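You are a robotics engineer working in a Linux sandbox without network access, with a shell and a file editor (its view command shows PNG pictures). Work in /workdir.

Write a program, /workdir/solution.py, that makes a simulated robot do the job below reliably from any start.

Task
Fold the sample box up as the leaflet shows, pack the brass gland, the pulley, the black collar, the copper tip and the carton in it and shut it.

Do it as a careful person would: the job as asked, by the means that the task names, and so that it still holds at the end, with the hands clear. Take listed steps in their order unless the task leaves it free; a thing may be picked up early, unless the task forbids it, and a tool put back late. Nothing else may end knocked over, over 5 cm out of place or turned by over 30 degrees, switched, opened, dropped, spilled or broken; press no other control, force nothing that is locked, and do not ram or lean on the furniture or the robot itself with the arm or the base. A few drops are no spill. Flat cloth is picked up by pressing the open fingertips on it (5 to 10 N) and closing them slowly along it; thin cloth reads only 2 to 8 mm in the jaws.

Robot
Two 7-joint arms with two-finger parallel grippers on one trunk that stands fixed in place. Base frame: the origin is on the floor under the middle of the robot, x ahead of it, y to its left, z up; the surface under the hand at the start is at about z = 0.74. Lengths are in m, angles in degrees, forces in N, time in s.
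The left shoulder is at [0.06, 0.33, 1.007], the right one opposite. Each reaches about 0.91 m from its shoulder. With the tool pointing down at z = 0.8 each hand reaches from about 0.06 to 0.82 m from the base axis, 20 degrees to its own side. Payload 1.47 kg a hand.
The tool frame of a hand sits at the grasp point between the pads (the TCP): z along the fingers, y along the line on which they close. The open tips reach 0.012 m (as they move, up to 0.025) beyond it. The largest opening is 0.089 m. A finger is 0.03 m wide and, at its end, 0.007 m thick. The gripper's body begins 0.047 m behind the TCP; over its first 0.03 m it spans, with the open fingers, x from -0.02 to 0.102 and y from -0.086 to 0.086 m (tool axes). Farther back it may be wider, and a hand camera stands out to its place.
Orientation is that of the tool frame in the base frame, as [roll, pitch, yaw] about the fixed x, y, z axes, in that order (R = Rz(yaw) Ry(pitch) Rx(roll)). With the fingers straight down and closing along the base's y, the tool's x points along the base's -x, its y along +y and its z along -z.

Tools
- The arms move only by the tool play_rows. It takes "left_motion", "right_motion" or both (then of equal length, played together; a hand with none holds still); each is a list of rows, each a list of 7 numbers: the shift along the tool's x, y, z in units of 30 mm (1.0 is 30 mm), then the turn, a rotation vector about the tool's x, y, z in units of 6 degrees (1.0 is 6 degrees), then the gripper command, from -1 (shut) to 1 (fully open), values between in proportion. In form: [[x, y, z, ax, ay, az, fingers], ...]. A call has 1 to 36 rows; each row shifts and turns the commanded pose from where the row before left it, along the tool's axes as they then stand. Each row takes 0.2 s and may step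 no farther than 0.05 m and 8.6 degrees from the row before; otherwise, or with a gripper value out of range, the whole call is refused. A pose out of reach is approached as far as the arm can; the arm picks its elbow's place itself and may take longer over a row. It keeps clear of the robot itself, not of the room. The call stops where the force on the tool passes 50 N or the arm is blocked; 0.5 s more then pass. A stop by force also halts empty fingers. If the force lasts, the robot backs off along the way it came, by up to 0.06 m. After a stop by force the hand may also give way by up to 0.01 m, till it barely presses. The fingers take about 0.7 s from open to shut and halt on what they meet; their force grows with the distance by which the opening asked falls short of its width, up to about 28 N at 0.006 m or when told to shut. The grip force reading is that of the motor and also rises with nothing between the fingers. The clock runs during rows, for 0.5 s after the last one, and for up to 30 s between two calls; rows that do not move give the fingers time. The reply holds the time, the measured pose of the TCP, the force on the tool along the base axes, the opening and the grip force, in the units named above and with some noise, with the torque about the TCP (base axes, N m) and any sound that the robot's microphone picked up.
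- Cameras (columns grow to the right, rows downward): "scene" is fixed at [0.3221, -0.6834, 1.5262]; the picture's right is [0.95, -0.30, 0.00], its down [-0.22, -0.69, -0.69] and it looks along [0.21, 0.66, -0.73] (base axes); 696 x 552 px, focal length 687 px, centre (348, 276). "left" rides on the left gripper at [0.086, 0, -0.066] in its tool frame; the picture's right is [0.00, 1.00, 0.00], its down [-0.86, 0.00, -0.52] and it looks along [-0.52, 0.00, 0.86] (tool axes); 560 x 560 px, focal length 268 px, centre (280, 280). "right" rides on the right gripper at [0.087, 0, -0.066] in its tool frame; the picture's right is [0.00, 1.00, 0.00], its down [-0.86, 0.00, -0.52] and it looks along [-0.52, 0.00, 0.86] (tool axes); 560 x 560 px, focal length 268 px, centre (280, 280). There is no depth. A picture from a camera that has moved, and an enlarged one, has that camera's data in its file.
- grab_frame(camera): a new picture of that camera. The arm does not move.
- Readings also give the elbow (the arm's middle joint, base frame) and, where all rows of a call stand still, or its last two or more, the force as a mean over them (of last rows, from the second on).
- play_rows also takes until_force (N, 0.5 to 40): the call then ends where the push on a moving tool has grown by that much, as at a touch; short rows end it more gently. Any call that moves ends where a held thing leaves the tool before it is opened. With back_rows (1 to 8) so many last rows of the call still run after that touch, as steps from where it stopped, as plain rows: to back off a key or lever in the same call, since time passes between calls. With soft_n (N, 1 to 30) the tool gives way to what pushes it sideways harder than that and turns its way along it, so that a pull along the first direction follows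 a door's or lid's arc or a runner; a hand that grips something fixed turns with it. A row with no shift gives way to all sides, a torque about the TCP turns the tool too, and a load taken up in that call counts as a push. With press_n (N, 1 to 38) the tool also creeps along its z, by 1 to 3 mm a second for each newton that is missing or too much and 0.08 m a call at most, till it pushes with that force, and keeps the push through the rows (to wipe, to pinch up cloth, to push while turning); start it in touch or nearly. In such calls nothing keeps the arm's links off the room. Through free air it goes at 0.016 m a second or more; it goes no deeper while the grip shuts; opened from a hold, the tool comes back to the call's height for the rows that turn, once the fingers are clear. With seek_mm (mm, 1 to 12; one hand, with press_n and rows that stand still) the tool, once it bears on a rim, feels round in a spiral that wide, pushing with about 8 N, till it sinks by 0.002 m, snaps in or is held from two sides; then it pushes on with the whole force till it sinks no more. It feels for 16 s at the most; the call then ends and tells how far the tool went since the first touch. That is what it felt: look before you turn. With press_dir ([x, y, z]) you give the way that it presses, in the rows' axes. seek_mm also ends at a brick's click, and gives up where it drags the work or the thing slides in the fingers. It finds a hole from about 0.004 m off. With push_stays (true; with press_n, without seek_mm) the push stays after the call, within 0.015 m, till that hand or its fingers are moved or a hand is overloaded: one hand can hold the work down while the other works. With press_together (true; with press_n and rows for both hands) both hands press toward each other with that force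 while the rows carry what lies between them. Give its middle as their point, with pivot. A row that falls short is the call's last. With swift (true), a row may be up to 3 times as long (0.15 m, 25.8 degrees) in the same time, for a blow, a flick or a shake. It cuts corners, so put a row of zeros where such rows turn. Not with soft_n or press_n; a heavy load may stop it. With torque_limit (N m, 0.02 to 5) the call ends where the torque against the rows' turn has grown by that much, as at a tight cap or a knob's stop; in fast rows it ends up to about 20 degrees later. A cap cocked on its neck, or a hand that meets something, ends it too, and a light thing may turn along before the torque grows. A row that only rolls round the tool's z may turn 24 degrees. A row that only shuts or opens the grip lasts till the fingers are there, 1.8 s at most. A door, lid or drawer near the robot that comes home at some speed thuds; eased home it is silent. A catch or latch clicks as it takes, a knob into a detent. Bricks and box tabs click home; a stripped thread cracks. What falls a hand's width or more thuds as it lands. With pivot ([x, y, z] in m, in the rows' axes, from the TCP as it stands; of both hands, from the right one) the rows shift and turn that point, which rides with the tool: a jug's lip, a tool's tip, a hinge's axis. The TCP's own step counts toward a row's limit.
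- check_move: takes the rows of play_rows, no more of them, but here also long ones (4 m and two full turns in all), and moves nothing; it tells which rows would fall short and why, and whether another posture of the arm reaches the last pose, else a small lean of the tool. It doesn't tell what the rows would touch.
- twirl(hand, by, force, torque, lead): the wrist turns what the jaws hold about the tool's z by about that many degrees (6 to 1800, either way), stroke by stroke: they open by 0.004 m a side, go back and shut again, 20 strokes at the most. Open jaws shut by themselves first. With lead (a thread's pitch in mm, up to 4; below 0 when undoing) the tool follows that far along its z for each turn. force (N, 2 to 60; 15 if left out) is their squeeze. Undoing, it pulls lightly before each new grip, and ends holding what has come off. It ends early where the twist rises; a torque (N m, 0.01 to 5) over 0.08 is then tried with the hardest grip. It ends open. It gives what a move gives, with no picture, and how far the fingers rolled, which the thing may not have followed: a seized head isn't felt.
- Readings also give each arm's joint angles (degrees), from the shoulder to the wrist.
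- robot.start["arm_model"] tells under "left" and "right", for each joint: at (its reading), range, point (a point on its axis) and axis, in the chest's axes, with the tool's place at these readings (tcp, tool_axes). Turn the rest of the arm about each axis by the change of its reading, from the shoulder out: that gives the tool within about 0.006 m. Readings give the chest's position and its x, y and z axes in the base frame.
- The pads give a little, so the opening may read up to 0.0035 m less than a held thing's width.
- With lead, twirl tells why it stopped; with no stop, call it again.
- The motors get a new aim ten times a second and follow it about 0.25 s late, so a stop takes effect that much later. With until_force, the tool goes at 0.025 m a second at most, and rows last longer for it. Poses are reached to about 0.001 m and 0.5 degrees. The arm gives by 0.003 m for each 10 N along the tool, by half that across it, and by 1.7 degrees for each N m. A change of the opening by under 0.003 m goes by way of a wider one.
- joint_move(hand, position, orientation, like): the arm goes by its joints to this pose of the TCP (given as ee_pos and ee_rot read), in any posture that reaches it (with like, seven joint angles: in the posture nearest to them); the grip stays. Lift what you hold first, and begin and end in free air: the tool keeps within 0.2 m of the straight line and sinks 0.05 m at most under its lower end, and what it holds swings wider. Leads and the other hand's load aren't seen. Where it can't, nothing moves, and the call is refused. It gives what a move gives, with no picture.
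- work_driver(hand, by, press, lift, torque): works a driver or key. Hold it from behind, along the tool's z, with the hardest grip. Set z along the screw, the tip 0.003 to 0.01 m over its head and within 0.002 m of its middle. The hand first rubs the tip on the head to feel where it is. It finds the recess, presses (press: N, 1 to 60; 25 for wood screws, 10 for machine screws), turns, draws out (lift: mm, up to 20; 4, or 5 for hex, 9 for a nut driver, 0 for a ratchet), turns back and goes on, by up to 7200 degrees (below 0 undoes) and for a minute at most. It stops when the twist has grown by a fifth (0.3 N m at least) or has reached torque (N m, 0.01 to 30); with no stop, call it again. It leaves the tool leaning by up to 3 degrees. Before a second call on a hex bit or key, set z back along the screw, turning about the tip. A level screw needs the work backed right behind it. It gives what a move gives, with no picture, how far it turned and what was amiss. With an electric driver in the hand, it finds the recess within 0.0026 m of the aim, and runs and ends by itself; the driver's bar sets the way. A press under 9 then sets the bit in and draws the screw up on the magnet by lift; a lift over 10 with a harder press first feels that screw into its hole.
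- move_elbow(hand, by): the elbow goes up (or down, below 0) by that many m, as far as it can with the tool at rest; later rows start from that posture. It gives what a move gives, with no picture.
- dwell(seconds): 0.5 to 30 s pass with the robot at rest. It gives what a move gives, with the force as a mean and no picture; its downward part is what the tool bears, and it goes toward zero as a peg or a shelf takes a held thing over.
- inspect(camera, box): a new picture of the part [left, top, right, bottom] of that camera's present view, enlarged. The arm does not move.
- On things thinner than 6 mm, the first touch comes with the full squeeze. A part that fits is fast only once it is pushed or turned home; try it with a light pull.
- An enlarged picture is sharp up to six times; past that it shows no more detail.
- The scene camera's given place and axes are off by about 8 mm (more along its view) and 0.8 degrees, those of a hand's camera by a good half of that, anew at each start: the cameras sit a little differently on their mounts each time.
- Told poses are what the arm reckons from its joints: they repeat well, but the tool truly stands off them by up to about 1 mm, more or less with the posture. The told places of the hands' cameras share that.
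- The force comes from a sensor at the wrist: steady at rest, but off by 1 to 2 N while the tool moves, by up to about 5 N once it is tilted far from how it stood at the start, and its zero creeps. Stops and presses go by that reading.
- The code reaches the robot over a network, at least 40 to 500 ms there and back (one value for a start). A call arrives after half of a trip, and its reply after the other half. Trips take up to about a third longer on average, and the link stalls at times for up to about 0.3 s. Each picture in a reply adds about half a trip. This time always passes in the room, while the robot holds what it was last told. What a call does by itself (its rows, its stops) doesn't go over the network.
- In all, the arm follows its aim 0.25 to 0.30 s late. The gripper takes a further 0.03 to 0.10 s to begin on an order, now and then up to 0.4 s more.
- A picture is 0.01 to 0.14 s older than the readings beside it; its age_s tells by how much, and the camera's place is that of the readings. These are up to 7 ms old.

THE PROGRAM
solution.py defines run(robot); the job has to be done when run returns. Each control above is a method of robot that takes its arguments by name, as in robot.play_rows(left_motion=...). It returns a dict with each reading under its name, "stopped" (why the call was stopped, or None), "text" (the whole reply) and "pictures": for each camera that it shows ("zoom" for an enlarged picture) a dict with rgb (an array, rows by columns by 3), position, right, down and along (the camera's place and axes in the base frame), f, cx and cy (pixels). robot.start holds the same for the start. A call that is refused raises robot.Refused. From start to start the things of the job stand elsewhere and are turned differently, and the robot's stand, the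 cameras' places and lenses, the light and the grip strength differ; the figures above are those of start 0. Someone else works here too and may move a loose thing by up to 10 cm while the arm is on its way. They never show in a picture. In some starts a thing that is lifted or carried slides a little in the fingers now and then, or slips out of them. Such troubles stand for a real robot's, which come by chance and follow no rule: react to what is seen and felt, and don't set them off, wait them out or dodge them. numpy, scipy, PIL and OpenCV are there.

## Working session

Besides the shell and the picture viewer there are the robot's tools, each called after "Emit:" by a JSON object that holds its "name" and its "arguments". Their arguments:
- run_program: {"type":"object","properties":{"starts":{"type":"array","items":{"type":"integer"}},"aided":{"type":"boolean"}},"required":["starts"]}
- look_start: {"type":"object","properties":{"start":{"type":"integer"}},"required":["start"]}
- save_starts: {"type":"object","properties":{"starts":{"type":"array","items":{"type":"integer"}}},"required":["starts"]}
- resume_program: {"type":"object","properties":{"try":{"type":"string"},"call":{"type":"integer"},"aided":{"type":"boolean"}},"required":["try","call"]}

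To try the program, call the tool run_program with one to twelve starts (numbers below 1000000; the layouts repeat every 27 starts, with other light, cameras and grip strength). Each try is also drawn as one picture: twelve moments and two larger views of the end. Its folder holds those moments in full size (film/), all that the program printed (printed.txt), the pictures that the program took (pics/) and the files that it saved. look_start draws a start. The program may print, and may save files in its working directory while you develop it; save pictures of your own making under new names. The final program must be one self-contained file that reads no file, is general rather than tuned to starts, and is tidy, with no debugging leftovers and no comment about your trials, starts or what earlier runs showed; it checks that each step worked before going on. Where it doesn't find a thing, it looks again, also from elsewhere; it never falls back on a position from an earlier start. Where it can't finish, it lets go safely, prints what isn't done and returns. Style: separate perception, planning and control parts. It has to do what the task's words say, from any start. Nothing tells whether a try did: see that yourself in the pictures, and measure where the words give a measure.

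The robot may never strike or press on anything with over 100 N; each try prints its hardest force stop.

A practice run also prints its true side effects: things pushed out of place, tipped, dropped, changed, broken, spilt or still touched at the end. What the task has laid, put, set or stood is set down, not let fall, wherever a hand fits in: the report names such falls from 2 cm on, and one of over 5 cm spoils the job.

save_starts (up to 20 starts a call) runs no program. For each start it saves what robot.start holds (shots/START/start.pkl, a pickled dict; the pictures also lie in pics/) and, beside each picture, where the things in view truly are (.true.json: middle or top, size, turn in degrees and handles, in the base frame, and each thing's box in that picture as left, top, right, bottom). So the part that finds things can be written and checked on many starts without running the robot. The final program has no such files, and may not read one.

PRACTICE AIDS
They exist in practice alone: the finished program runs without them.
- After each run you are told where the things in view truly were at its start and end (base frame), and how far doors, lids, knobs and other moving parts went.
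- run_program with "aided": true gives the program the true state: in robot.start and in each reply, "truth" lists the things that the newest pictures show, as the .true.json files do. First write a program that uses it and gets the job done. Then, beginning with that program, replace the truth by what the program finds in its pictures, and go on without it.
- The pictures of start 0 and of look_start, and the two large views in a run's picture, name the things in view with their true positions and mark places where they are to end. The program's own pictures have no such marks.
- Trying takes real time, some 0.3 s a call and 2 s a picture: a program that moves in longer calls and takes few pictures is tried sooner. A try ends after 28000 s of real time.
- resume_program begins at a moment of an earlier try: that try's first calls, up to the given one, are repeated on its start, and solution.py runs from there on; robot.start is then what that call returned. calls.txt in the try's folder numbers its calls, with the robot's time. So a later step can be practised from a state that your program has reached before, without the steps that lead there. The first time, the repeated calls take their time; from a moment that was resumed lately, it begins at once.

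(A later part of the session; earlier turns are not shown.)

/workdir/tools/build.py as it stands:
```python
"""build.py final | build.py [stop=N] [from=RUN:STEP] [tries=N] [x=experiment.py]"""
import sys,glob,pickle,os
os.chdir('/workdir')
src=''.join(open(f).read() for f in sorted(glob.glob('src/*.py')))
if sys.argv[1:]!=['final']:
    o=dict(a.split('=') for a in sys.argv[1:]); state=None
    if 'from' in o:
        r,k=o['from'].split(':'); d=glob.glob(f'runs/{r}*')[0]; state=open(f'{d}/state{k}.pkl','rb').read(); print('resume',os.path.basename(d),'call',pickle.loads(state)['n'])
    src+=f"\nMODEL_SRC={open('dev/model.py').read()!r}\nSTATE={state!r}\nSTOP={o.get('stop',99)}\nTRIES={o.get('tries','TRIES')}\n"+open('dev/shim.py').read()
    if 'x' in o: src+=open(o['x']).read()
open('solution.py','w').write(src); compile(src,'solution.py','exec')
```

Emit:
{"name": "run_program", "arguments": {"starts": [108,20,78,80], "aided": true}}

```text
start 108: the program ran to its end; ended at 329 s after 171 calls; force stops 2, the hardest at 50 N; side effects: none; picture: runs/121_start108/film.png
truly, at the start (base frame, m): sample box middle [0.448, 0.136, 0.741], turned -84.0 degrees; brass gland middle [0.527, 0.443, 0.753], turned -139.0 degrees; sample box inside top [0.449, 0.136, 0.743], turned -84.0 degrees; pulley middle [0.398, 0.518, 0.75], turned -86.0 degrees; black collar middle [0.461, 0.326, 0.749], turned 138.0 degrees; copper tip middle [0.463, -0.158, 0.755], turned -115.0 degrees; carton middle [0.54, -0.308, 0.751], turned -103.0 degrees; sample box right front ear middle [0.366, 0.018, 0.741], turned to -0.0 degrees (shut 90.0, open 0.0); sample box left side middle [0.436, 0.245, 0.741], turned to 0.0 degrees (shut 90.0, open 0.0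); sample box left back ear middle [0.527, 0.254, 0.741], turned to 0.0 degrees (shut 90.0, open 0.0); sample box right side middle [0.46, 0.028, 0.741], turned to 0.0 degrees (shut 90.0, open 0.0); sample box left front ear middle [0.342, 0.234, 0.741], turned to -0.0 degrees (shut 90.0, open 0.0); sample box left lid wing middle [0.617, 0.254, 0.741], turned to 0.0 degrees (shut 90.0, open 0.0); sample box front wall middle [0.356, 0.126, 0.741], turned to -0.0 degrees (shut 90.0, open 0.0); sample box right back ear middle [0.55, 0.038, 0.741], turned to 0.0 degrees (shut 90.0, open 0.0); sample box wall top middle [0.331, 0.123, 0.741], turned to -0.0 degrees (shut 90.0, open 0.0)
truly, at the end (base frame, m): sample box middle [0.456, 0.16, 0.742], turned -95.0 degrees; brass gland middle [0.527, 0.443, 0.753], turned -139.0 degrees; sample box inside top [0.458, 0.16, 0.743], turned -95.0 degrees; pulley middle [0.398, 0.518, 0.75], turned -86.0 degrees; black collar middle [0.424, 0.421, 0.749], turned 136.0 degrees; copper tip middle [0.463, -0.158, 0.755], turned -115.0 degrees; carton middle [0.54, -0.308, 0.751], turned -103.0 degrees; sample box left side middle [0.465, 0.269, 0.742], turned to 0.0 degrees (shut 90.0, open 0.0); sample box left front ear middle [0.371, 0.276, 0.742], turned to 1.2 degrees (shut 90.0, open 0.0); sample box front wall middle [0.364, 0.168, 0.742], turned to 0.1 degrees (shut 90.0, open 0.0); sample box wall top middle [0.339, 0.17, 0.742], turned to -0.0 degrees (shut 90.0, open 0.0); sample box left back ear middle [0.555, 0.261, 0.742], turned to 1.0 degrees (shut 90.0, open 0.0); sample box inner wall middle [0.313, 0.172, 0.742], turned to -0.0 degrees (shut 90.0, open 0.0); sample box back wall middle [0.547, 0.153, 0.742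], turned to 0.0 degrees (shut 90.0, open 0.0); sample box right side middle [0.447, 0.051, 0.742], turned to -0.0 degrees (shut 90.0, open 0.0); sample box right back ear middle [0.538, 0.044, 0.742], turned to 0.8 degrees (shut 90.0, open 0.0)
truly, parts that move: sample box right front ear turns from 90 (shut) to 0 (open) degrees: -0 at the start, -0 to 1.3 on the way, 1 at the end; sample box left side turns from 90 (shut) to 0 (open) degrees: 0 at the start, -0.1 to 0 on the way, 0 at the end; sample box left back ear turns from 90 (shut) to 0 (open) degrees: 0 at the start, 0 to 1.3 on the way, 1 at the end; sample box right side turns from 90 (shut) to 0 (open) degrees: 0 at the start, -0.1 to 0.1 on the way, -0 at the end; sample box left front ear turns from 90 (shut) to 0 (open) degrees: -0 at the start, -0 to 1.4 on the way, 1.2 at the end; sample box left lid wing turns from 90 (shut) to 0 (open) degrees: 0 at the start, 0 to 0 on the way, 0 at the end; sample box front wall turns from 90 (shut) to 0 (open) degrees: -0 at the start, -0 to 0.2 on the way, 0.1 at the end; sample box right back ear turns from 90 (shut) to 0 (open) degrees: 0 at the start, 0 to 0.9 on the way, 0.8 at the end

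start 20: the program ran to its end; ended at 395 s after 203 calls; force stops 2, the hardest at 50 N; side effects: none; picture: runs/121_start20/film.png
truly, at the start (base frame, m): sample box middle [0.46, 0.094, 0.741], turned -61.0 degrees; brass gland middle [0.471, 0.378, 0.753], turned 68.0 degrees; sample box inside top [0.461, 0.095, 0.743], turned -61.0 degrees; pulley middle [0.315, 0.247, 0.75], turned -7.0 degrees; black collar middle [0.52, 0.296, 0.749], turned -111.0 degrees; copper tip middle [0.392, -0.175, 0.755], turned 2.0 degrees; carton middle [0.347, -0.244, 0.751], turned -57.0 degrees; sample box right front ear middle [0.429, -0.047, 0.741], turned to -0.0 degrees (shut 90.0, open 0.0); sample box right side middle [0.512, -0.002, 0.741], turned to 0.0 degrees (shut 90.0, open 0.0); sample box left side middle [0.407, 0.19, 0.741], turned to 0.0 degrees (shut 90.0, open 0.0); sample box left back ear middle [0.487, 0.233, 0.741], turned to 0.0 degrees (shut 90.0, open 0.0); sample box wall top middle [0.357, 0.037, 0.741], turned to -0.0 degrees (shut 90.0, open 0.0); sample box front wall middle [0.379, 0.05, 0.741], turned to -0.0 degrees (shut 90.0, open 0.0); sample box inner wall middle [0.334, 0.025, 0.741], turned to 0.0 degrees (shut 90.0, open 0.0); sample box left front ear middle [0.325, 0.144, 0.741], turned to -0.0 degrees (shut 90.0, open 0.0); sample box right back ear middle [0.592, 0.042, 0.741], turned to 0.0 degrees (shut 90.0, open 0.0)
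truly, at the end (base frame, m): sample box middle [0.431, 0.137, 0.742], turned -95.0 degrees; brass gland middle [0.471, 0.378, 0.753], turned 68.0 degrees; sample box inside top [0.433, 0.137, 0.743], turned -95.0 degrees; pulley middle [0.283, 0.404, 0.75], turned -6.0 degrees; black collar middle [0.562, 0.404, 0.749], turned -110.0 degrees; copper tip middle [0.392, -0.175, 0.755], turned 2.0 degrees; carton middle [0.347, -0.244, 0.751], turned -57.0 degrees; sample box left side middle [0.44, 0.246, 0.741], turned to 0.0 degrees (shut 90.0, open 0.0); sample box left front ear middle [0.346, 0.254, 0.742], turned to 1.2 degrees (shut 90.0, open 0.0); sample box front wall middle [0.339, 0.145, 0.742], turned to 0.1 degrees (shut 90.0, open 0.0); sample box wall top middle [0.314, 0.147, 0.742], turned to -0.0 degrees (shut 90.0, open 0.0); sample box left back ear middle [0.531, 0.238, 0.742], turned to 1.0 degrees (shut 90.0, open 0.0); sample box inner wall middle [0.288, 0.149, 0.742], turned to -0.0 degrees (shut 90.0, open 0.0); sample box right side middle [0.422, 0.028, 0.741], turned to -0.0 degrees (shut 90.0, open 0.0); sample box right back ear middle [0.512, 0.021, 0.742], turned to 1.0 degrees (shut 90.0, open 0.0); sample box back wall middle [0.522, 0.129, 0.742], turned to 0.0 degrees (shut 90.0, open 0.0)
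truly, parts that move: sample box right front ear turns from 90 (shut) to 0 (open) degrees: -0 at the start, -0 to 1.3 on the way, 1.1 at the end; sample box right side turns from 90 (shut) to 0 (open) degrees: 0 at the start, -0.1 to 0 on the way, -0 at the end; sample box left side turns from 90 (shut) to 0 (open) degrees: 0 at the start, -0.1 to 0 on the way, 0 at the end; sample box left back ear turns from 90 (shut) to 0 (open) degrees: 0 at the start, 0 to 1.3 on the way, 1 at the end; sample box wall top turns from 90 (shut) to 0 (open) degrees: -0 at the start, -0 to -0 on the way, -0 at the end; sample box front wall turns from 90 (shut) to 0 (open) degrees: -0 at the start, -0 to 0.2 on the way, 0.1 at the end; sample box inner wall turns from 90 (shut) to 0 (open) degrees: 0 at the start, 0 to 0 on the way, -0 at the end; sample box left front ear turns from 90 (shut) to 0 (open) degrees: -0 at the start, -0 to 1.3 on the way, 1.2 at the end
make room to fold: the pulley is not in the fingers

start 78: the program ran to its end; ended at 369 s after 190 calls; force stops 0; side effects: none; picture: runs/121_start78/film.png
truly, at the start (base frame, m): sample box middle [0.479, 0.084, 0.741], turned -94.0 degrees; brass gland middle [0.558, 0.3, 0.753], turned -44.0 degrees; sample box inside top [0.48, 0.084, 0.743], turned -94.0 degrees; pulley middle [0.472, 0.295, 0.75], turned -71.0 degrees; black collar middle [0.707, 0.251, 0.749], turned -16.0 degrees; copper tip middle [0.561, -0.126, 0.755], turned -62.0 degrees; carton middle [0.431, -0.265, 0.751], turned 39.0 degrees; sample box right side middle [0.472, -0.025, 0.741], turned to 0.0 degrees (shut 90.0, open 0.0); sample box right front ear middle [0.378, -0.019, 0.741], turned to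 -0.0 degrees (shut 90.0, open 0.0); sample box right back ear middle [0.563, -0.03, 0.741], turned to 0.0 degrees (shut 90.0, open 0.0); sample box left side middle [0.486, 0.193, 0.741], turned to 0.0 degrees (shut 90.0, open 0.0); sample box front wall middle [0.387, 0.09, 0.741], turned to -0.0 degrees (shut 90.0, open 0.0); sample box left back ear middle [0.577, 0.187, 0.741], turned to 0.0 degrees (shut 90.0, open 0.0); sample box left front ear middle [0.391, 0.199, 0.741], turned to -0.0 degrees (shut 90.0, open 0.0); sample box back wall middle [0.57, 0.079, 0.741], turned to -0.0 degrees (shut 90.0, open 0.0); sample box wall top middle [0.361, 0.092, 0.741], turned to -0.0 degrees (shut 90.0, open 0.0)
truly, at the end (base frame, m): sample box middle [0.501, 0.058, 0.742], turned -94.0 degrees; brass gland middle [0.558, 0.3, 0.753], turned -44.0 degrees; sample box inside top [0.502, 0.058, 0.743], turned -94.0 degrees; pulley middle [0.456, 0.323, 0.75], turned -74.0 degrees; black collar middle [0.656, 0.324, 0.749], turned -15.0 degrees; copper tip middle [0.561, -0.126, 0.755], turned -62.0 degrees; carton middle [0.431, -0.265, 0.751], turned 39.0 degrees; sample box left side middle [0.509, 0.167, 0.741], turned to -0.0 degrees (shut 90.0, open 0.0); sample box left front ear middle [0.415, 0.174, 0.742], turned to 1.2 degrees (shut 90.0, open 0.0); sample box right side middle [0.492, -0.051, 0.741], turned to -0.0 degrees (shut 90.0, open 0.0); sample box right back ear middle [0.583, -0.057, 0.742], turned to 0.9 degrees (shut 90.0, open 0.0); sample box front wall middle [0.409, 0.065, 0.742], turned to 0.1 degrees (shut 90.0, open 0.0); sample box wall top middle [0.383, 0.067, 0.742], turned to -0.0 degrees (shut 90.0, open 0.0); sample box left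 back ear middle [0.599, 0.16, 0.742], turned to 1.1 degrees (shut 90.0, open 0.0); sample box inner wall middle [0.358, 0.069, 0.742], turned to -0.0 degrees (shut 90.0, open 0.0); sample box right front ear middle [0.398, -0.044, 0.742], turned to 1.1 degrees (shut 90.0, open 0.0)
truly, parts that move: sample box right side turns from 90 (shut) to 0 (open) degrees: 0 at the start, -0.1 to 0 on the way, -0 at the end; sample box right front ear turns from 90 (shut) to 0 (open) degrees: -0 at the start, -0 to 1.2 on the way, 1.1 at the end; sample box right back ear turns from 90 (shut) to 0 (open) degrees: 0 at the start, 0 to 0.9 on the way, 0.9 at the end; sample box left side turns from 90 (shut) to 0 (open) degrees: 0 at the start, -0.1 to 0 on the way, -0 at the end; sample box front wall turns from 90 (shut) to 0 (open) degrees: -0 at the start, -0 to 0.2 on the way, 0.1 at the end; sample box left back ear turns from 90 (shut) to 0 (open) degrees: 0 at the start, 0 to 1.3 on the way, 1.1 at the end; sample box left front ear turns from 90 (shut) to 0 (open) degrees: -0 at the start, -0 to 1.3 on the way, 1.2 at the end; sample box back wall turns from 90 (shut) to 0 (open) degrees: -0 at the start, -0 to -0 on the way, 0 at the end

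start 80: the program ran to its end; ended at 415 s after 211 calls; force stops 1, the hardest at 50 N; side effects: none; picture: runs/121_start80/film.png
truly, at the start (base frame, m): sample box middle [0.543, -0.082, 0.741], turned -69.0 degrees; brass gland middle [0.575, 0.136, 0.753], turned -2.0 degrees; sample box inside top [0.544, -0.081, 0.743], turned -69.0 degrees; pulley middle [0.639, 0.248, 0.75], turned -28.0 degrees; black collar middle [0.672, 0.139, 0.749], turned 113.0 degrees; copper tip middle [0.51, -0.294, 0.755], turned -1.0 degrees; carton middle [0.702, -0.254, 0.751], turned -69.0 degrees; sample box left side middle [0.503, 0.02, 0.741], turned to 0.0 degrees (shut 90.0, open 0.0); sample box left front ear middle [0.416, -0.014, 0.741], turned to -0.0 degrees (shut 90.0, open 0.0); sample box inner wall middle [0.409, -0.133, 0.741], turned to -0.0 degrees (shut 90.0, open 0.0); sample box wall top middle [0.433, -0.124, 0.741], turned to -0.0 degrees (shut 90.0, open 0.0); sample box right front ear middle [0.494, -0.217, 0.741], turned to -0.0 degrees (shut 90.0, open 0.0); sample box front wall middle [0.457, -0.115, 0.741], turned to -0.0 degrees (shut 90.0, open 0.0); sample box left back ear middle [0.589, 0.053, 0.741], turned to 0.0 degrees (shut 90.0, open 0.0); sample box right side middle [0.582, -0.184, 0.741], turned to 0.0 degrees (shut 90.0, open 0.0); sample box left lid wing middle [0.676, 0.076, 0.741], turned to 0.0 degrees (shut 90.0, open 0.0)
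truly, at the end (base frame, m): sample box middle [0.605, -0.043, 0.741], turned -95.0 degrees; brass gland middle [0.512, 0.428, 0.753], turned -1.0 degrees; sample box inside top [0.607, -0.043, 0.743], turned -95.0 degrees; pulley middle [0.642, 0.428, 0.75], turned -29.0 degrees; copper tip middle [0.51, -0.294, 0.755], turned -1.0 degrees; carton middle [0.702, -0.254, 0.751], turned -69.0 degrees; sample box right side middle [0.595, -0.151, 0.741], turned to -0.0 degrees (shut 90.0, open 0.0); sample box right back ear middle [0.686, -0.159, 0.742], turned to 0.9 degrees (shut 90.0, open 0.0); sample box left front ear middle [0.52, 0.074, 0.742], turned to 1.3 degrees (shut 90.0, open 0.0); sample box left side middle [0.614, 0.066, 0.742], turned to 0.0 degrees (shut 90.0, open 0.0); sample box right front ear middle [0.502, -0.143, 0.742], turned to 0.9 degrees (shut 90.0, open 0.0); sample box back wall middle [0.696, -0.05, 0.741], turned to 0.0 degrees (shut 90.0, open 0.0); sample box right lid wing middle [0.777, -0.157, 0.742], turned to 0.1 degrees (shut 90.0, open 0.0); sample box left back ear middle [0.705, 0.058, 0.742], turned to 1.0 degrees (shut 90.0, open 0.0); sample box front wall middle [0.513, -0.035, 0.742], turned to 0.1 degrees (shut 90.0, open 0.0); sample box wall top middle [0.488, -0.032, 0.742], turned to -0.0 degrees (shut 90.0, open 0.0)
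truly, parts that move: sample box left side turns from 90 (shut) to 0 (open) degrees: 0 at the start, -0.1 to 0 on the way, 0 at the end; sample box left front ear turns from 90 (shut) to 0 (open) degrees: -0 at the start, -0 to 1.3 on the way, 1.3 at the end; sample box inner wall turns from 90 (shut) to 0 (open) degrees: -0 at the start, -0 to -0 on the way, -0 at the end; sample box wall top turns from 90 (shut) to 0 (open) degrees: -0 at the start, -0 to -0 on the way, -0 at the end; sample box right front ear turns from 90 (shut) to 0 (open) degrees: -0 at the start, -0 to 1.1 on the way, 0.9 at the end; sample box front wall turns from 90 (shut) to 0 (open) degrees: -0 at the start, -0 to 0.2 on the way, 0.1 at the end; sample box left back ear turns from 90 (shut) to 0 (open) degrees: 0 at the start, 0 to 1.1 on the way, 1 at the end; sample box right side turns from 90 (shut) to 0 (open) degrees: 0 at the start, -0.1 to 0 on the way, -0 at the end
```

```bash
cd /workdir; for d in runs/121_*; do echo == $d; grep "^RES" $d/log.txt | sort -s -k2,2; done
```

```text
== runs/121_start108
RES A [13, 12] [10, 12] [ 3.  0. -1.] 
RES A [13, 12] [11, 12] [3. 6. 1.] 
RES A [13, 11] [11, 13] [ 3.  -2.  -1.6] 
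RES A [13, 12] [11, 12] [5. 6. 1.] 
RES A [12, 11] [8, 11] [ 1.   2.  -0.1] 
RES A [13, 12] [11, 13] [5.  6.  1.1] 
RES A [13, 12] [11, 12] [ 2.  -2.  -1.8] 
RES A [12, 12] [0, 1] [13. 28.  4.] STOP stopped in row 14 (left hand): the force on the tool passed its limit 
RES A [13, 12] [14, 13] [ 3.  -2.  -1.3] 
RES A [12, 12] [14, 12] [3. 4. 1.] 
RES A [13, 11] [14, 12] [ 1.  -3.  -2.2] 
RES A [12, 12] [12, 13] [3.  5.  1.1] 
RES B [13, 12] [11, 12] [ 2.  -2.  -1.9] 
RES B [13, 12] [11, 9] [4.  5.  1.3] 
RES B [12, 11] [9, 11] [ 0.  -2.  -1.8] 
RES B [13, 12] [0, 1] [25.  67.   9.8] STOP stopped in row 4 (left hand): the force on the tool passed its limit a
RES B [13, 11] [10, 12] [ 1.  -3.  -1.9] 
RES B [13, 12] [11, 9] [4.  5.  1.3] 
RES B [13, 13] [10, 12] [ 2.   0.  -1.3] 
RES B [11, 12] [10, 10] [4.  5.  1.6] 
RES B [13, 11] [10, 11] [ 1.  -2.  -1.9] 
RES B [12, 12] [10, 10] [4.  6.  1.8] 
RES B [12, 11] [10, 11] [ 2.  -3.  -1.6] 
RES B [12, 12] [11, 9] [4.  5.  1.3] 
== runs/121_start20
RES A [11, 12] [12, 10] [ 3.   0.  -0.7] 
RES A [12, 12] [12, 13] [3. 3. 1.] 
RES A [13, 11] [10, 12] [ 2. -1. -1.] 
RES A [13, 11] [13, 11] [5.  2.  0.9] 
RES A [13, 12] [9, 11] [ 2. -2. -1.] 
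RES A [12, 12] [12, 13] [4. 3. 1.] 
RES A [13, 12] [12, 11] [ 3. -2. -1.] 
RES A [12, 12] [13, 12] [3. 2. 1.] 
RES A [13, 12] [10, 11] [ 3.  -2.  -1.3] 
RES A [13, 11] [1, 1] [11.  22.   3.1] STOP stopped in row 15 (left hand): the force on the tool passed its limit 
RES A [13, 11] [12, 12] [ 3.  -2.  -1.1] 
RES A [12, 11] [10, 11] [4. 2. 1.] 
RES B [13, 12] [10, 10] [ 2.  -2.  -1.2] 
RES B [12, 13] [13, 12] [4.  2.  0.9] 
RES B [11, 11] [10, 11] [ 2.  -1.  -1.1] 
RES B [12, 12] [12, 10] [4.  2.  0.8] 
RES B [12, 10] [1, 0] [ -2.  -17.   -3.9] STOP stopped in row 15 (left hand): the force on the tool passed its limit 
RES B [11, 12] [11, 9] [3.  1.  0.7] 
RES B [12, 12] [10, 10] [ 2.  -1.  -0.8] 
RES B [13, 12] [12, 11] [4.  1.  0.7] 
RES B [13, 10] [10, 11] [ 2.   0.  -0.7] 
RES B [12, 12] [10, 10] [3.  2.  0.7] 
RES B [13, 11] [10, 11] [ 2.  -2.  -1.3] 
RES B [13, 11] [12, 10] [3.  2.  1.1] 
== runs/121_start78
RES A [12, 12] [12, 12] [ 2. -1. -1.] 
RES A [12, 11] [12, 12] [4. 4. 1.] 
RES A [12, 12] [11, 11] [ 2.  -3.  -1.8] 
RES A [13, 11] [14, 11] [3.  4.  1.8] 
RES A [11, 12] [13, 10] [ 1.  -3.  -1.6] 
RES A [11, 12] [13, 12] [4.  4.  1.1] 
RES A [11, 12] [11, 12] [ 2.  -2.  -1.3] 
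RES A [12, 12] [14, 12] [4. 3. 1.] 
RES A [13, 12] [11, 10] [ 2. -3. -1.] 
RES A [13, 11] [12, 12] [4.  4.  1.3] 
RES A [12, 12] [14, 13] [ 2.  -2.  -1.3] 
RES A [12, 11] [11, 13] [5.  4.  1.2] 
RES B [12, 10] [9, 12] [ 2.  -4.  -1.6] 
RES B [13, 11] [12, 10] [4.  5.  2.2] 
RES B [11, 12] [10, 11] [ 1.  -3.  -1.8] 
RES B [12, 13] [12, 10] [4.  5.  2.1] 
RES B [12, 11] [9, 11] [ 2. -3. -1.] 
RES B [12, 11] [12, 10] [5.  4.  1.7] 
RES B [11, 12] [9, 12] [ 1.  -2.  -1.2] 
RES B [13, 12] [12, 10] [4.  3.  1.3] 
RES B [11, 11] [9, 13] [ 1.  -3.  -1.3] 
RES B [12, 12] [13, 10] [4. 4. 1.] 
RES B [12, 13] [11, 10] [ 1.  -2.  -1.3] 
RES B [13, 12] [12, 8] [5.  3.  1.8] 
== runs/121_start80
RES A [12, 11] [11, 12] [ 1.  -2.  -0.7] 
RES A [12, 11] [13, 11] [4. 3. 1.] 
RES A [11, 11] [11, 12] [ 1. -5. -1.] 
RES A [12, 12] [12, 11] [4.  2.  0.7] 
RES A [11, 12] [0, 0] [ -1.  -15.   -2.2] STOP stopped in row 15 (right hand): the force on the tool passed its limit
RES A [12, 12] [12, 12] [3.  2.  0.7] 
RES A [12, 10] [12, 11] [ 2.  -3.  -0.7] 
RES A [12, 11] [12, 12] [4. 3. 1.] 
RES A [12, 11] [11, 12] [ 2.  -6.  -0.7] 
RES A [12, 12] [13, 12] [4.  4.  0.7] 
RES A [12, 11] [13, 12] [ 2.  -4.  -1.1] 
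RES A [12, 12] [12, 12] [5. 3. 1.] 
RES B [12, 11] [11, 14] [ 1.  -3.  -1.6] 
RES B [12, 11] [11, 10] [3. 3. 1.] 
RES B [12, 11] [10, 11] [ 0.  -3.  -1.6] 
RES B [12, 11] [10, 10] [4.  3.  1.3] 
RES B [11, 11] [9, 11] [ 1.  -4.  -1.6] 
RES B [12, 12] [10, 10] [4. 4. 1.] 
RES B [12, 12] [10, 12] [ 0.  -4.  -1.3] 
RES B [12, 12] [10, 10] [4. 3. 1.] 
RES B [12, 10] [10, 12] [ 1.  -4.  -0.7] 
RES B [12, 11] [11, 10] [4. 4. 1.] 
RES B [11, 10] [11, 12] [ 1. -4. -1.] 
RES B [13, 11] [11, 8] [5.  2.  1.2] 
```

```bash
cd /workdir; python3 tools/build.py final; cmp solution.py keep/solution_v8.py && echo same
```

```text
same
```

Emit:
{"name": "run_program", "arguments": {"starts": [109,111,113,115,116,118,119,120,121,124,126,128]}}

```text
start 109: the program ran to its end; ended at 951 s after 521 calls; force stops 0; side effects: none; picture: runs/122_start109/film.png
truly, at the start (base frame, m): sample box middle [0.51, -0.099, 0.741], turned -90.0 degrees; brass gland middle [0.443, 0.336, 0.753], turned -175.0 degrees; sample box inside top [0.511, -0.099, 0.743], turned -90.0 degrees; pulley middle [0.676, 0.123, 0.75], turned 132.0 degrees; black collar middle [0.464, 0.218, 0.749], turned 91.0 degrees; copper tip middle [0.675, -0.295, 0.755], turned 127.0 degrees; carton middle [0.54, -0.379, 0.751], turned 135.0 degrees; sample box right front ear middle [0.416, -0.209, 0.741], turned to -0.0 degrees (shut 90.0, open 0.0); sample box right side middle [0.51, -0.208, 0.741], turned to 0.0 degrees (shut 90.0, open 0.0); sample box front wall middle [0.418, -0.1, 0.741], turned to -0.0 degrees (shut 90.0, open 0.0); sample box wall top middle [0.392, -0.1, 0.741], turned to -0.0 degrees (shut 90.0, open 0.0); sample box inner wall middle [0.366, -0.1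, 0.741], turned to 0.0 degrees (shut 90.0, open 0.0); sample box left front ear middle [0.415, 0.009, 0.741], turned to -0.0 degrees (shut 90.0, open 0.0); sample box right back ear middle [0.601, -0.208, 0.741], turned to 0.0 degrees (shut 90.0, open 0.0); sample box left side middle [0.509, 0.01, 0.741], turned to 0.0 degrees (shut 90.0, open 0.0); sample box back wall middle [0.601, -0.099, 0.741], turned to -0.0 degrees (shut 90.0, open 0.0)
truly, at the end (base frame, m): sample box inside top [0.408, 0.02, 0.743], turned -90.0 degrees; sample box left side middle [0.406, 0.107, 0.764], turned to 89.7 degrees (shut 90.0, open 0.0); sample box left lid wing middle [0.411, 0.103, 0.766], turned to 88.3 degrees (shut 90.0, open 0.0); sample box right side middle [0.407, -0.066, 0.764], turned to 90.1 degrees (shut 90.0, open 0.0); sample box wall top middle [0.34, 0.02, 0.787], turned to 82.2 degrees (shut 90.0, open 0.0); sample box lid middle [0.413, 0.02, 0.783], turned to 95.4 degrees (shut 90.0, open 0.0); sample box inner wall middle [0.344, 0.02, 0.765], turned to 96.8 degrees (shut 90.0, open 0.0); sample box front wall middle [0.337, 0.02, 0.764], turned to 89.4 degrees (shut 90.0, open 0.0); sample box lid flap middle [0.349, 0.02, 0.762], turned to 84.2 degrees (shut 90.0, open 0.0); sample box back wall middle [0.476, 0.021, 0.764], turned to 87.4 degrees (shut 90.0, open 0.0)
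truly, parts that move: sample box right front ear turns from 90 (shut) to 0 (open) degrees: -0 at the start, -25 to 172 on the way, 89.6 at the end; sample box right side turns from 90 (shut) to 0 (open) degrees: 0 at the start, 0 to 146 on the way, 90.1 at the end; sample box front wall turns from 90 (shut) to 0 (open) degrees: -0 at the start, -0.2 to 90.6 on the way, 89.4 at the end; sample box wall top turns from 90 (shut) to 0 (open) degrees: -0 at the start, -0 to 86.4 on the way, 82.2 at the end; sample box inner wall turns from 90 (shut) to 0 (open) degrees: 0 at the start, 0 to 125.7 on the way, 96.8 at the end; sample box left front ear turns from 90 (shut) to 0 (open) degrees: -0 at the start, -23.9 to 172 on the way, 89.6 at the end; sample box right back ear turns from 90 (shut) to 0 (open) degrees: 0 at the start, -24.9 to 172 on the way, 89.4 at the end; sample box left side turns from 90 (shut) to 0 (open) degrees: 0 at the start, -0.1 to 145.6 on the way, 89.7 at the end
pack the brass gland: the brass gland left the fingers
pack the copper tip: the copper tip left the fingers
The box is packed and shut.

start 111: the program ran to its end; ended at 953 s after 517 calls; force stops 0; side effects: none; picture: runs/122_start111/film.png
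truly, at the start (base frame, m): sample box middle [0.571, -0.009, 0.741], turned -44.0 degrees; brass gland middle [0.427, 0.153, 0.753], turned -115.0 degrees; sample box inside top [0.573, -0.008, 0.743], turned -44.0 degrees; pulley middle [0.57, 0.324, 0.75], turned -88.0 degrees; black collar middle [0.434, 0.267, 0.749], turned 167.0 degrees; copper tip middle [0.466, -0.241, 0.755], turned 148.0 degrees; carton middle [0.491, -0.382, 0.751], turned -104.0 degrees; sample box inner wall middle [0.472, -0.112, 0.741], turned to 0.0 degrees (shut 90.0, open 0.0); sample box wall top middle [0.49, -0.094, 0.741], turned to -0.0 degrees (shut 90.0, open 0.0); sample box left front ear middle [0.428, -0.001, 0.741], turned to -0.0 degrees (shut 90.0, open 0.0); sample box front wall middle [0.508, -0.075, 0.741], turned to -0.0 degrees (shut 90.0, open 0.0); sample box left side middle [0.493, 0.067, 0.741], turned to 0.0 degrees (shut 90.0, open 0.0); sample box left back ear middle [0.557, 0.132, 0.741], turned to 0.0 degrees (shut 90.0, open 0.0); sample box right front ear middle [0.584, -0.153, 0.741], turned to -0.0 degrees (shut 90.0, open 0.0); sample box left lid wing middle [0.626, 0.19, 0.741], turned to 0.0 degrees (shut 90.0, open 0.0); sample box right side middle [0.65, -0.085, 0.741], turned to 0.0 degrees (shut 90.0, open 0.0)
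truly, at the end (base frame, m): sample box left side middle [0.404, 0.165, 0.764], turned to 89.8 degrees (shut 90.0, open 0.0); sample box left lid wing middle [0.41, 0.161, 0.766], turned to 88.5 degrees (shut 90.0, open 0.0); sample box wall top middle [0.338, 0.079, 0.787], turned to 81.6 degrees (shut 90.0, open 0.0); sample box lid middle [0.411, 0.078, 0.783], turned to 95.6 degrees (shut 90.0, open 0.0); sample box inner wall middle [0.342, 0.079, 0.765], turned to 97.4 degrees (shut 90.0, open 0.0); sample box front wall middle [0.334, 0.079, 0.764], turned to 89.4 degrees (shut 90.0, open 0.0); sample box back wall middle [0.474, 0.078, 0.764], turned to 87.4 degrees (shut 90.0, open 0.0); sample box right side middle [0.403, -0.008, 0.764], turned to 89.8 degrees (shut 90.0, open 0.0)
truly, parts that move: sample box inner wall turns from 90 (shut) to 0 (open) degrees: 0 at the start, 0 to 125.8 on the way, 97.4 at the end; sample box wall top turns from 90 (shut) to 0 (open) degrees: -0 at the start, -0 to 85.8 on the way, 81.6 at the end; sample box left front ear turns from 90 (shut) to 0 (open) degrees: -0 at the start, -23.7 to 172 on the way, 89.6 at the end; sample box front wall turns from 90 (shut) to 0 (open) degrees: -0 at the start, -0.1 to 90.7 on the way, 89.4 at the end; sample box left side turns from 90 (shut) to 0 (open) degrees: 0 at the start, -0.1 to 145.5 on the way, 89.8 at the end; sample box left back ear turns from 90 (shut) to 0 (open) degrees: 0 at the start, -23.7 to 172 on the way, 89.4 at the end; sample box right front ear turns from 90 (shut) to 0 (open) degrees: -0 at the start, -24.5 to 172 on the way, 89.6 at the end; sample box left lid wing turns from 90 (shut) to 0 (open) degrees: 0 at the start, 0 to 172 on the way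, 88.5 at the end
make room to fold: the brass gland left the fingers
The box is packed and shut.

start 113: the program ran to its end; ended at 796 s after 438 calls; force stops 0; side effects: none; picture: runs/122_start113/film.png
truly, at the start (base frame, m): sample box middle [0.537, 0.089, 0.741], turned -72.0 degrees; brass gland middle [0.499, 0.387, 0.753], turned -128.0 degrees; sample box inside top [0.538, 0.09, 0.743], turned -72.0 degrees; pulley middle [0.597, 0.345, 0.75], turned 88.0 degrees; black collar middle [0.52, 0.469, 0.749], turned -164.0 degrees; copper tip middle [0.587, -0.172, 0.755], turned 105.0 degrees; carton middle [0.523, -0.134, 0.751], turned -107.0 degrees; sample box left back ear middle [0.59, 0.221, 0.741], turned to 0.0 degrees (shut 90.0, open 0.0); sample box left side middle [0.503, 0.193, 0.741], turned to 0.0 degrees (shut 90.0, open 0.0); sample box right front ear middle [0.481, -0.044, 0.741], turned to -0.0 degrees (shut 90.0, open 0.0); sample box inner wall middle [0.401, 0.045, 0.741], turned to 0.0 degrees (shut 90.0, open 0.0); sample box wall top middle [0.425, 0.053, 0.741], turned to -0.0 degrees (shut 90.0, open 0.0); sample box front wall middle [0.449, 0.061, 0.741], turned to -0.0 degrees (shut 90.0, open 0.0); sample box left lid wing middle [0.678, 0.239, 0.741], turned to 0.0 degrees (shut 90.0, open 0.0); sample box left front ear middle [0.413, 0.164, 0.741], turned to -0.0 degrees (shut 90.0, open 0.0); sample box right side middle [0.57, -0.015, 0.741], turned to 0.0 degrees (shut 90.0, open 0.0)
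truly, at the end (base frame, m): sample box inside top [0.371, 0.091, 0.743], turned -89.0 degrees; sample box left side middle [0.368, 0.177, 0.764], turned to 89.7 degrees (shut 90.0, open 0.0); sample box left lid wing middle [0.373, 0.173, 0.767], turned to 88.4 degrees (shut 90.0, open 0.0); sample box wall top middle [0.303, 0.09, 0.787], turned to 82.3 degrees (shut 90.0, open 0.0); sample box lid middle [0.376, 0.091, 0.784], turned to 95.0 degrees (shut 90.0, open 0.0); sample box inner wall middle [0.307, 0.09, 0.765], turned to 96.8 degrees (shut 90.0, open 0.0); sample box lid flap middle [0.312, 0.09, 0.763], turned to 84.5 degrees (shut 90.0, open 0.0); sample box front wall middle [0.3, 0.089, 0.764], turned to 89.4 degrees (shut 90.0, open 0.0); sample box back wall middle [0.439, 0.092, 0.764], turned to 87.3 degrees (shut 90.0, open 0.0); sample box right lid wing middle [0.375, 0.008, 0.767], turned to 88.4 degrees (shut 90.0, open 0.0); sample box right side middle [0.371, 0.004, 0.764], turned to 89.9 degrees (shut 90.0, open 0.0)
truly, parts that move: sample box left back ear turns from 90 (shut) to 0 (open) degrees: 0 at the start, -24.4 to 172 on the way, 89.4 at the end; sample box left side turns from 90 (shut) to 0 (open) degrees: 0 at the start, 0 to 145.8 on the way, 89.7 at the end; sample box right front ear turns from 90 (shut) to 0 (open) degrees: -0 at the start, -23.5 to 172 on the way, 89.6 at the end; sample box inner wall turns from 90 (shut) to 0 (open) degrees: 0 at the start, 0 to 128.1 on the way, 96.8 at the end; sample box wall top turns from 90 (shut) to 0 (open) degrees: -0 at the start, -0 to 85.6 on the way, 82.3 at the end; sample box front wall turns from 90 (shut) to 0 (open) degrees: -0 at the start, -0.2 to 90.7 on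 the way, 89.4 at the end; sample box left lid wing turns from 90 (shut) to 0 (open) degrees: 0 at the start, 0 to 172 on the way, 88.4 at the end; sample box left front ear turns from 90 (shut) to 0 (open) degrees: -0 at the start, -24.4 to 172 on the way, 89.6 at the end
The box is packed and shut.

start 115: the program ran to its end; ended at 933 s after 515 calls; force stops 0; side effects: none; picture: runs/122_start115/film.png
truly, at the start (base frame, m): sample box middle [0.469, -0.138, 0.741], turned -81.0 degrees; brass gland middle [0.486, 0.208, 0.753], turned -9.0 degrees; sample box inside top [0.471, -0.138, 0.743], turned -81.0 degrees; pulley middle [0.34, 0.101, 0.75], turned 164.0 degrees; black collar middle [0.608, 0.232, 0.749], turned -159.0 degrees; copper tip middle [0.669, -0.29, 0.755], turned -52.0 degrees; carton middle [0.428, -0.314, 0.751], turned 112.0 degrees; sample box right side middle [0.486, -0.246, 0.741], turned to 0.0 degrees (shut 90.0, open 0.0); sample box right back ear middle [0.576, -0.232, 0.741], turned to 0.0 degrees (shut 90.0, open 0.0); sample box right front ear middle [0.393, -0.26, 0.741], turned to -0.0 degrees (shut 90.0, open 0.0); sample box back wall middle [0.56, -0.124, 0.741], turned to -0.0 degrees (shut 90.0, open 0.0); sample box front wall middle [0.379, -0.152, 0.741], turned to -0.0 degrees (shut 90.0, open 0.0); sample box right lid wing middle [0.663, -0.208, 0.741], turned to 0.0 degrees (shut 90.0, open 0.0); sample box wall top middle [0.353, -0.156, 0.741], turned to -0.0 degrees (shut 90.0, open 0.0); sample box lid middle [0.645, -0.111, 0.741], turned to -0.0 degrees (shut 90.0, open 0.0); sample box inner wall middle [0.328, -0.16, 0.741], turned to 0.0 degrees (shut 90.0, open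 0.0)
truly, at the end (base frame, m): sample box inside top [0.375, -0.001, 0.743], turned -90.0 degrees; sample box right side middle [0.372, -0.087, 0.764], turned to 89.7 degrees (shut 90.0, open 0.0); sample box left side middle [0.374, 0.086, 0.764], turned to 89.6 degrees (shut 90.0, open 0.0); sample box right lid wing middle [0.377, -0.083, 0.767], turned to 88.4 degrees (shut 90.0, open 0.0); sample box left lid wing middle [0.379, 0.082, 0.767], turned to 88.4 degrees (shut 90.0, open 0.0); sample box wall top middle [0.307, 0.0, 0.787], turned to 82.0 degrees (shut 90.0, open 0.0); sample box lid middle [0.38, -0.001, 0.784], turned to 95.0 degrees (shut 90.0, open 0.0); sample box inner wall middle [0.311, 0.0, 0.765], turned to 97.0 degrees (shut 90.0, open 0.0); sample box lid flap middle [0.315, 0.0, 0.763], turned to 84.5 degrees (shut 90.0, open 0.0); sample box front wall middle [0.304, 0.0, 0.764], turned to 89.4 degrees (shut 90.0, open 0.0); sample box back wall middle [0.443, -0.001, 0.764], turned to 87.3 degrees (shut 90.0, open 0.0)
truly, parts that move: sample box right side turns from 90 (shut) to 0 (open) degrees: 0 at the start, 0 to 145.8 on the way, 89.7 at the end; sample box right back ear turns from 90 (shut) to 0 (open) degrees: 0 at the start, -24.5 to 172 on the way, 89.4 at the end; sample box right front ear turns from 90 (shut) to 0 (open) degrees: -0 at the start, -24.5 to 172 on the way, 89.6 at the end; sample box back wall turns from 90 (shut) to 0 (open) degrees: -0 at the start, -0.3 to 90.6 on the way, 87.3 at the end; sample box front wall turns from 90 (shut) to 0 (open) degrees: -0 at the start, -0.2 to 90.7 on the way, 89.4 at the end; sample box right lid wing turns from 90 (shut) to 0 (open) degrees: 0 at the start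, 0 to 172 on the way, 88.4 at the end; sample box wall top turns from 90 (shut) to 0 (open) degrees: -0 at the start, -0 to 86.3 on the way, 82 at the end; sample box lid turns from 90 (shut) to 0 (open) degrees: -0 at the start, -0.3 to 95 on the way, 95 at the end
pack the black collar: the black collar left the fingers
while taking the hands clear: the black collar left the fingers
pack the copper tip: the copper tip left the fingers
The box is packed and shut.

start 116: the program ran to its end; ended at 1026 s after 534 calls; force stops 0; side effects: none; picture: runs/122_start116/film.png
truly, at the start (base frame, m): sample box middle [0.499, -0.075, 0.741], turned -72.0 degrees; brass gland middle [0.608, 0.189, 0.753], turned -46.0 degrees; sample box inside top [0.501, -0.074, 0.743], turned -72.0 degrees; pulley middle [0.719, 0.24, 0.75], turned -64.0 degrees; black collar middle [0.434, 0.157, 0.749], turned 171.0 degrees; copper tip middle [0.562, -0.314, 0.755], turned 97.0 degrees; carton middle [0.704, -0.203, 0.751], turned -93.0 degrees; sample box right front ear middle [0.444, -0.208, 0.741], turned to -0.0 degrees (shut 90.0, open 0.0); sample box front wall middle [0.412, -0.103, 0.741], turned to -0.0 degrees (shut 90.0, open 0.0); sample box wall top middle [0.387, -0.112, 0.741], turned to -0.0 degrees (shut 90.0, open 0.0); sample box inner wall middle [0.363, -0.12, 0.741], turned to 0.0 degrees (shut 90.0, open 0.0); sample box right side middle [0.534, -0.178, 0.741], turned to 0.0 degrees (shut 90.0, open 0.0); sample box left front ear middle [0.375, -0.001, 0.741], turned to -0.0 degrees (shut 90.0, open 0.0); sample box left back ear middle [0.551, 0.058, 0.741], turned to 0.0 degrees (shut 90.0, open 0.0); sample box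 right back ear middle [0.62, -0.149, 0.741], turned to 0.0 degrees (shut 90.0, open 0.0); sample box back wall middle [0.586, -0.046, 0.741], turned to -0.0 degrees (shut 90.0, open 0.0)
truly, at the end (base frame, m): sample box inside top [0.405, 0.021, 0.743], turned -90.0 degrees; sample box left side middle [0.403, 0.108, 0.764], turned to 89.9 degrees (shut 90.0, open 0.0); sample box left lid wing middle [0.408, 0.104, 0.767], turned to 89.5 degrees (shut 90.0, open 0.0); sample box right side middle [0.404, -0.065, 0.764], turned to 90.0 degrees (shut 90.0, open 0.0); sample box right lid wing middle [0.409, -0.061, 0.767], turned to 88.8 degrees (shut 90.0, open 0.0); sample box wall top middle [0.337, 0.021, 0.787], turned to 81.6 degrees (shut 90.0, open 0.0); sample box lid middle [0.411, 0.021, 0.784], turned to 95.0 degrees (shut 90.0, open 0.0); sample box inner wall middle [0.341, 0.021, 0.765], turned to 97.5 degrees (shut 90.0, open 0.0); sample box front wall middle [0.334, 0.021, 0.764], turned to 89.4 degrees (shut 90.0, open 0.0); sample box lid flap middle [0.346, 0.021, 0.763], turned to 84.5 degrees (shut 90.0, open 0.0); sample box back wall middle [0.474, 0.022, 0.764], turned to 87.3 degrees (shut 90.0, open 0.0)
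truly, parts that move: sample box right front ear turns from 90 (shut) to 0 (open) degrees: -0 at the start, -23.2 to 172 on the way, 89.6 at the end; sample box front wall turns from 90 (shut) to 0 (open) degrees: -0 at the start, -0.2 to 90.7 on the way, 89.4 at the end; sample box wall top turns from 90 (shut) to 0 (open) degrees: -0 at the start, -0 to 85.9 on the way, 81.6 at the end; sample box inner wall turns from 90 (shut) to 0 (open) degrees: 0 at the start, 0 to 125.7 on the way, 97.5 at the end; sample box right side turns from 90 (shut) to 0 (open) degrees: 0 at the start, 0 to 145.4 on the way, 90 at the end; sample box left front ear turns from 90 (shut) to 0 (open) degrees: -0 at the start, -23.4 to 172 on the way, 89.6 at the end; sample box left back ear turns from 90 (shut) to 0 (open) degrees: 0 at the start, -23.3 to 172 on the way, 89.4 at the end; sample box right back ear turns from 90 (shut) to 0 (open) degrees: 0 at the start, -23.1 to 172 on the way, 89.4 at the end
pack the pulley: the pulley is not in the fingers
The box is packed and shut.

start 118: the program ran to its end; ended at 929 s after 481 calls; force stops 0; side effects: none; picture: runs/122_start118/film.png
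truly, at the start (base frame, m): sample box middle [0.534, 0.009, 0.741], turned -63.0 degrees; brass gland middle [0.562, 0.24, 0.753], turned 164.0 degrees; sample box inside top [0.536, 0.009, 0.743], turned -63.0 degrees; pulley middle [0.661, 0.232, 0.75], turned 63.0 degrees; black collar middle [0.624, 0.313, 0.749], turned -145.0 degrees; copper tip middle [0.591, -0.231, 0.755], turned 36.0 degrees; carton middle [0.44, -0.292, 0.751], turned -45.0 degrees; sample box inner wall middle [0.407, -0.056, 0.741], turned to 0.0 degrees (shut 90.0, open 0.0); sample box left side middle [0.485, 0.106, 0.741], turned to 0.0 degrees (shut 90.0, open 0.0); sample box wall top middle [0.429, -0.044, 0.741], turned to -0.0 degrees (shut 90.0, open 0.0); sample box left front ear middle [0.401, 0.064, 0.741], turned to -0.0 degrees (shut 90.0, open 0.0); sample box right front ear middle [0.499, -0.131, 0.741], turned to -0.0 degrees (shut 90.0, open 0.0); sample box front wall middle [0.452, -0.033, 0.741], turned to -0.0 degrees (shut 90.0, open 0.0); sample box left back ear middle [0.567, 0.147, 0.741], turned to 0.0 degrees (shut 90.0, open 0.0); sample box right side middle [0.583, -0.089, 0.741], turned to 0.0 degrees (shut 90.0, open 0.0); sample box left lid wing middle [0.652, 0.178, 0.741], turned to 0.0 degrees (shut 90.0, open 0.0)
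truly, at the end (base frame, m): sample box inside top [0.405, 0.08, 0.743], turned -90.0 degrees; sample box left side middle [0.404, 0.166, 0.764], turned to 89.7 degrees (shut 90.0, open 0.0); sample box left lid wing middle [0.409, 0.162, 0.766], turned to 89.1 degrees (shut 90.0, open 0.0); sample box wall top middle [0.337, 0.08, 0.787], turned to 82.1 degrees (shut 90.0, open 0.0); sample box lid middle [0.411, 0.08, 0.783], turned to 95.6 degrees (shut 90.0, open 0.0); sample box inner wall middle [0.341, 0.08, 0.765], turned to 96.9 degrees (shut 90.0, open 0.0); sample box front wall middle [0.334, 0.08, 0.764], turned to 89.4 degrees (shut 90.0, open 0.0); sample box lid flap middle [0.346, 0.08, 0.762], turned to 84.0 degrees (shut 90.0, open 0.0); sample box back wall middle [0.474, 0.08, 0.764], turned to 87.4 degrees (shut 90.0, open 0.0); sample box right side middle [0.403, -0.007, 0.764], turned to 89.7 degrees (shut 90.0, open 0.0); sample box right lid wing middle [0.409, -0.002, 0.766], turned to 88.9 degrees (shut 90.0, open 0.0)
truly, parts that move: sample box inner wall turns from 90 (shut) to 0 (open) degrees: 0 at the start, 0 to 128.4 on the way, 96.9 at the end; sample box left side turns from 90 (shut) to 0 (open) degrees: 0 at the start, -0.1 to 145.6 on the way, 89.7 at the end; sample box wall top turns from 90 (shut) to 0 (open) degrees: -0 at the start, -0 to 86.7 on the way, 82.1 at the end; sample box left front ear turns from 90 (shut) to 0 (open) degrees: -0 at the start, -23.9 to 172 on the way, 89.6 at the end; sample box right front ear turns from 90 (shut) to 0 (open) degrees: -0 at the start, -23.9 to 172 on the way, 89.6 at the end; sample box front wall turns from 90 (shut) to 0 (open) degrees: -0 at the start, -0.2 to 90.7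 on the way, 89.4 at the end; sample box left back ear turns from 90 (shut) to 0 (open) degrees: 0 at the start, -23.8 to 172 on the way, 89.4 at the end; sample box right side turns from 90 (shut) to 0 (open) degrees: 0 at the start, 0 to 145.6 on the way, 89.7 at the end
The box is packed and shut.

start 119: the program ran to its end; ended at 1078 s after 559 calls; force stops 0; side effects: none; picture: runs/122_start119/film.png
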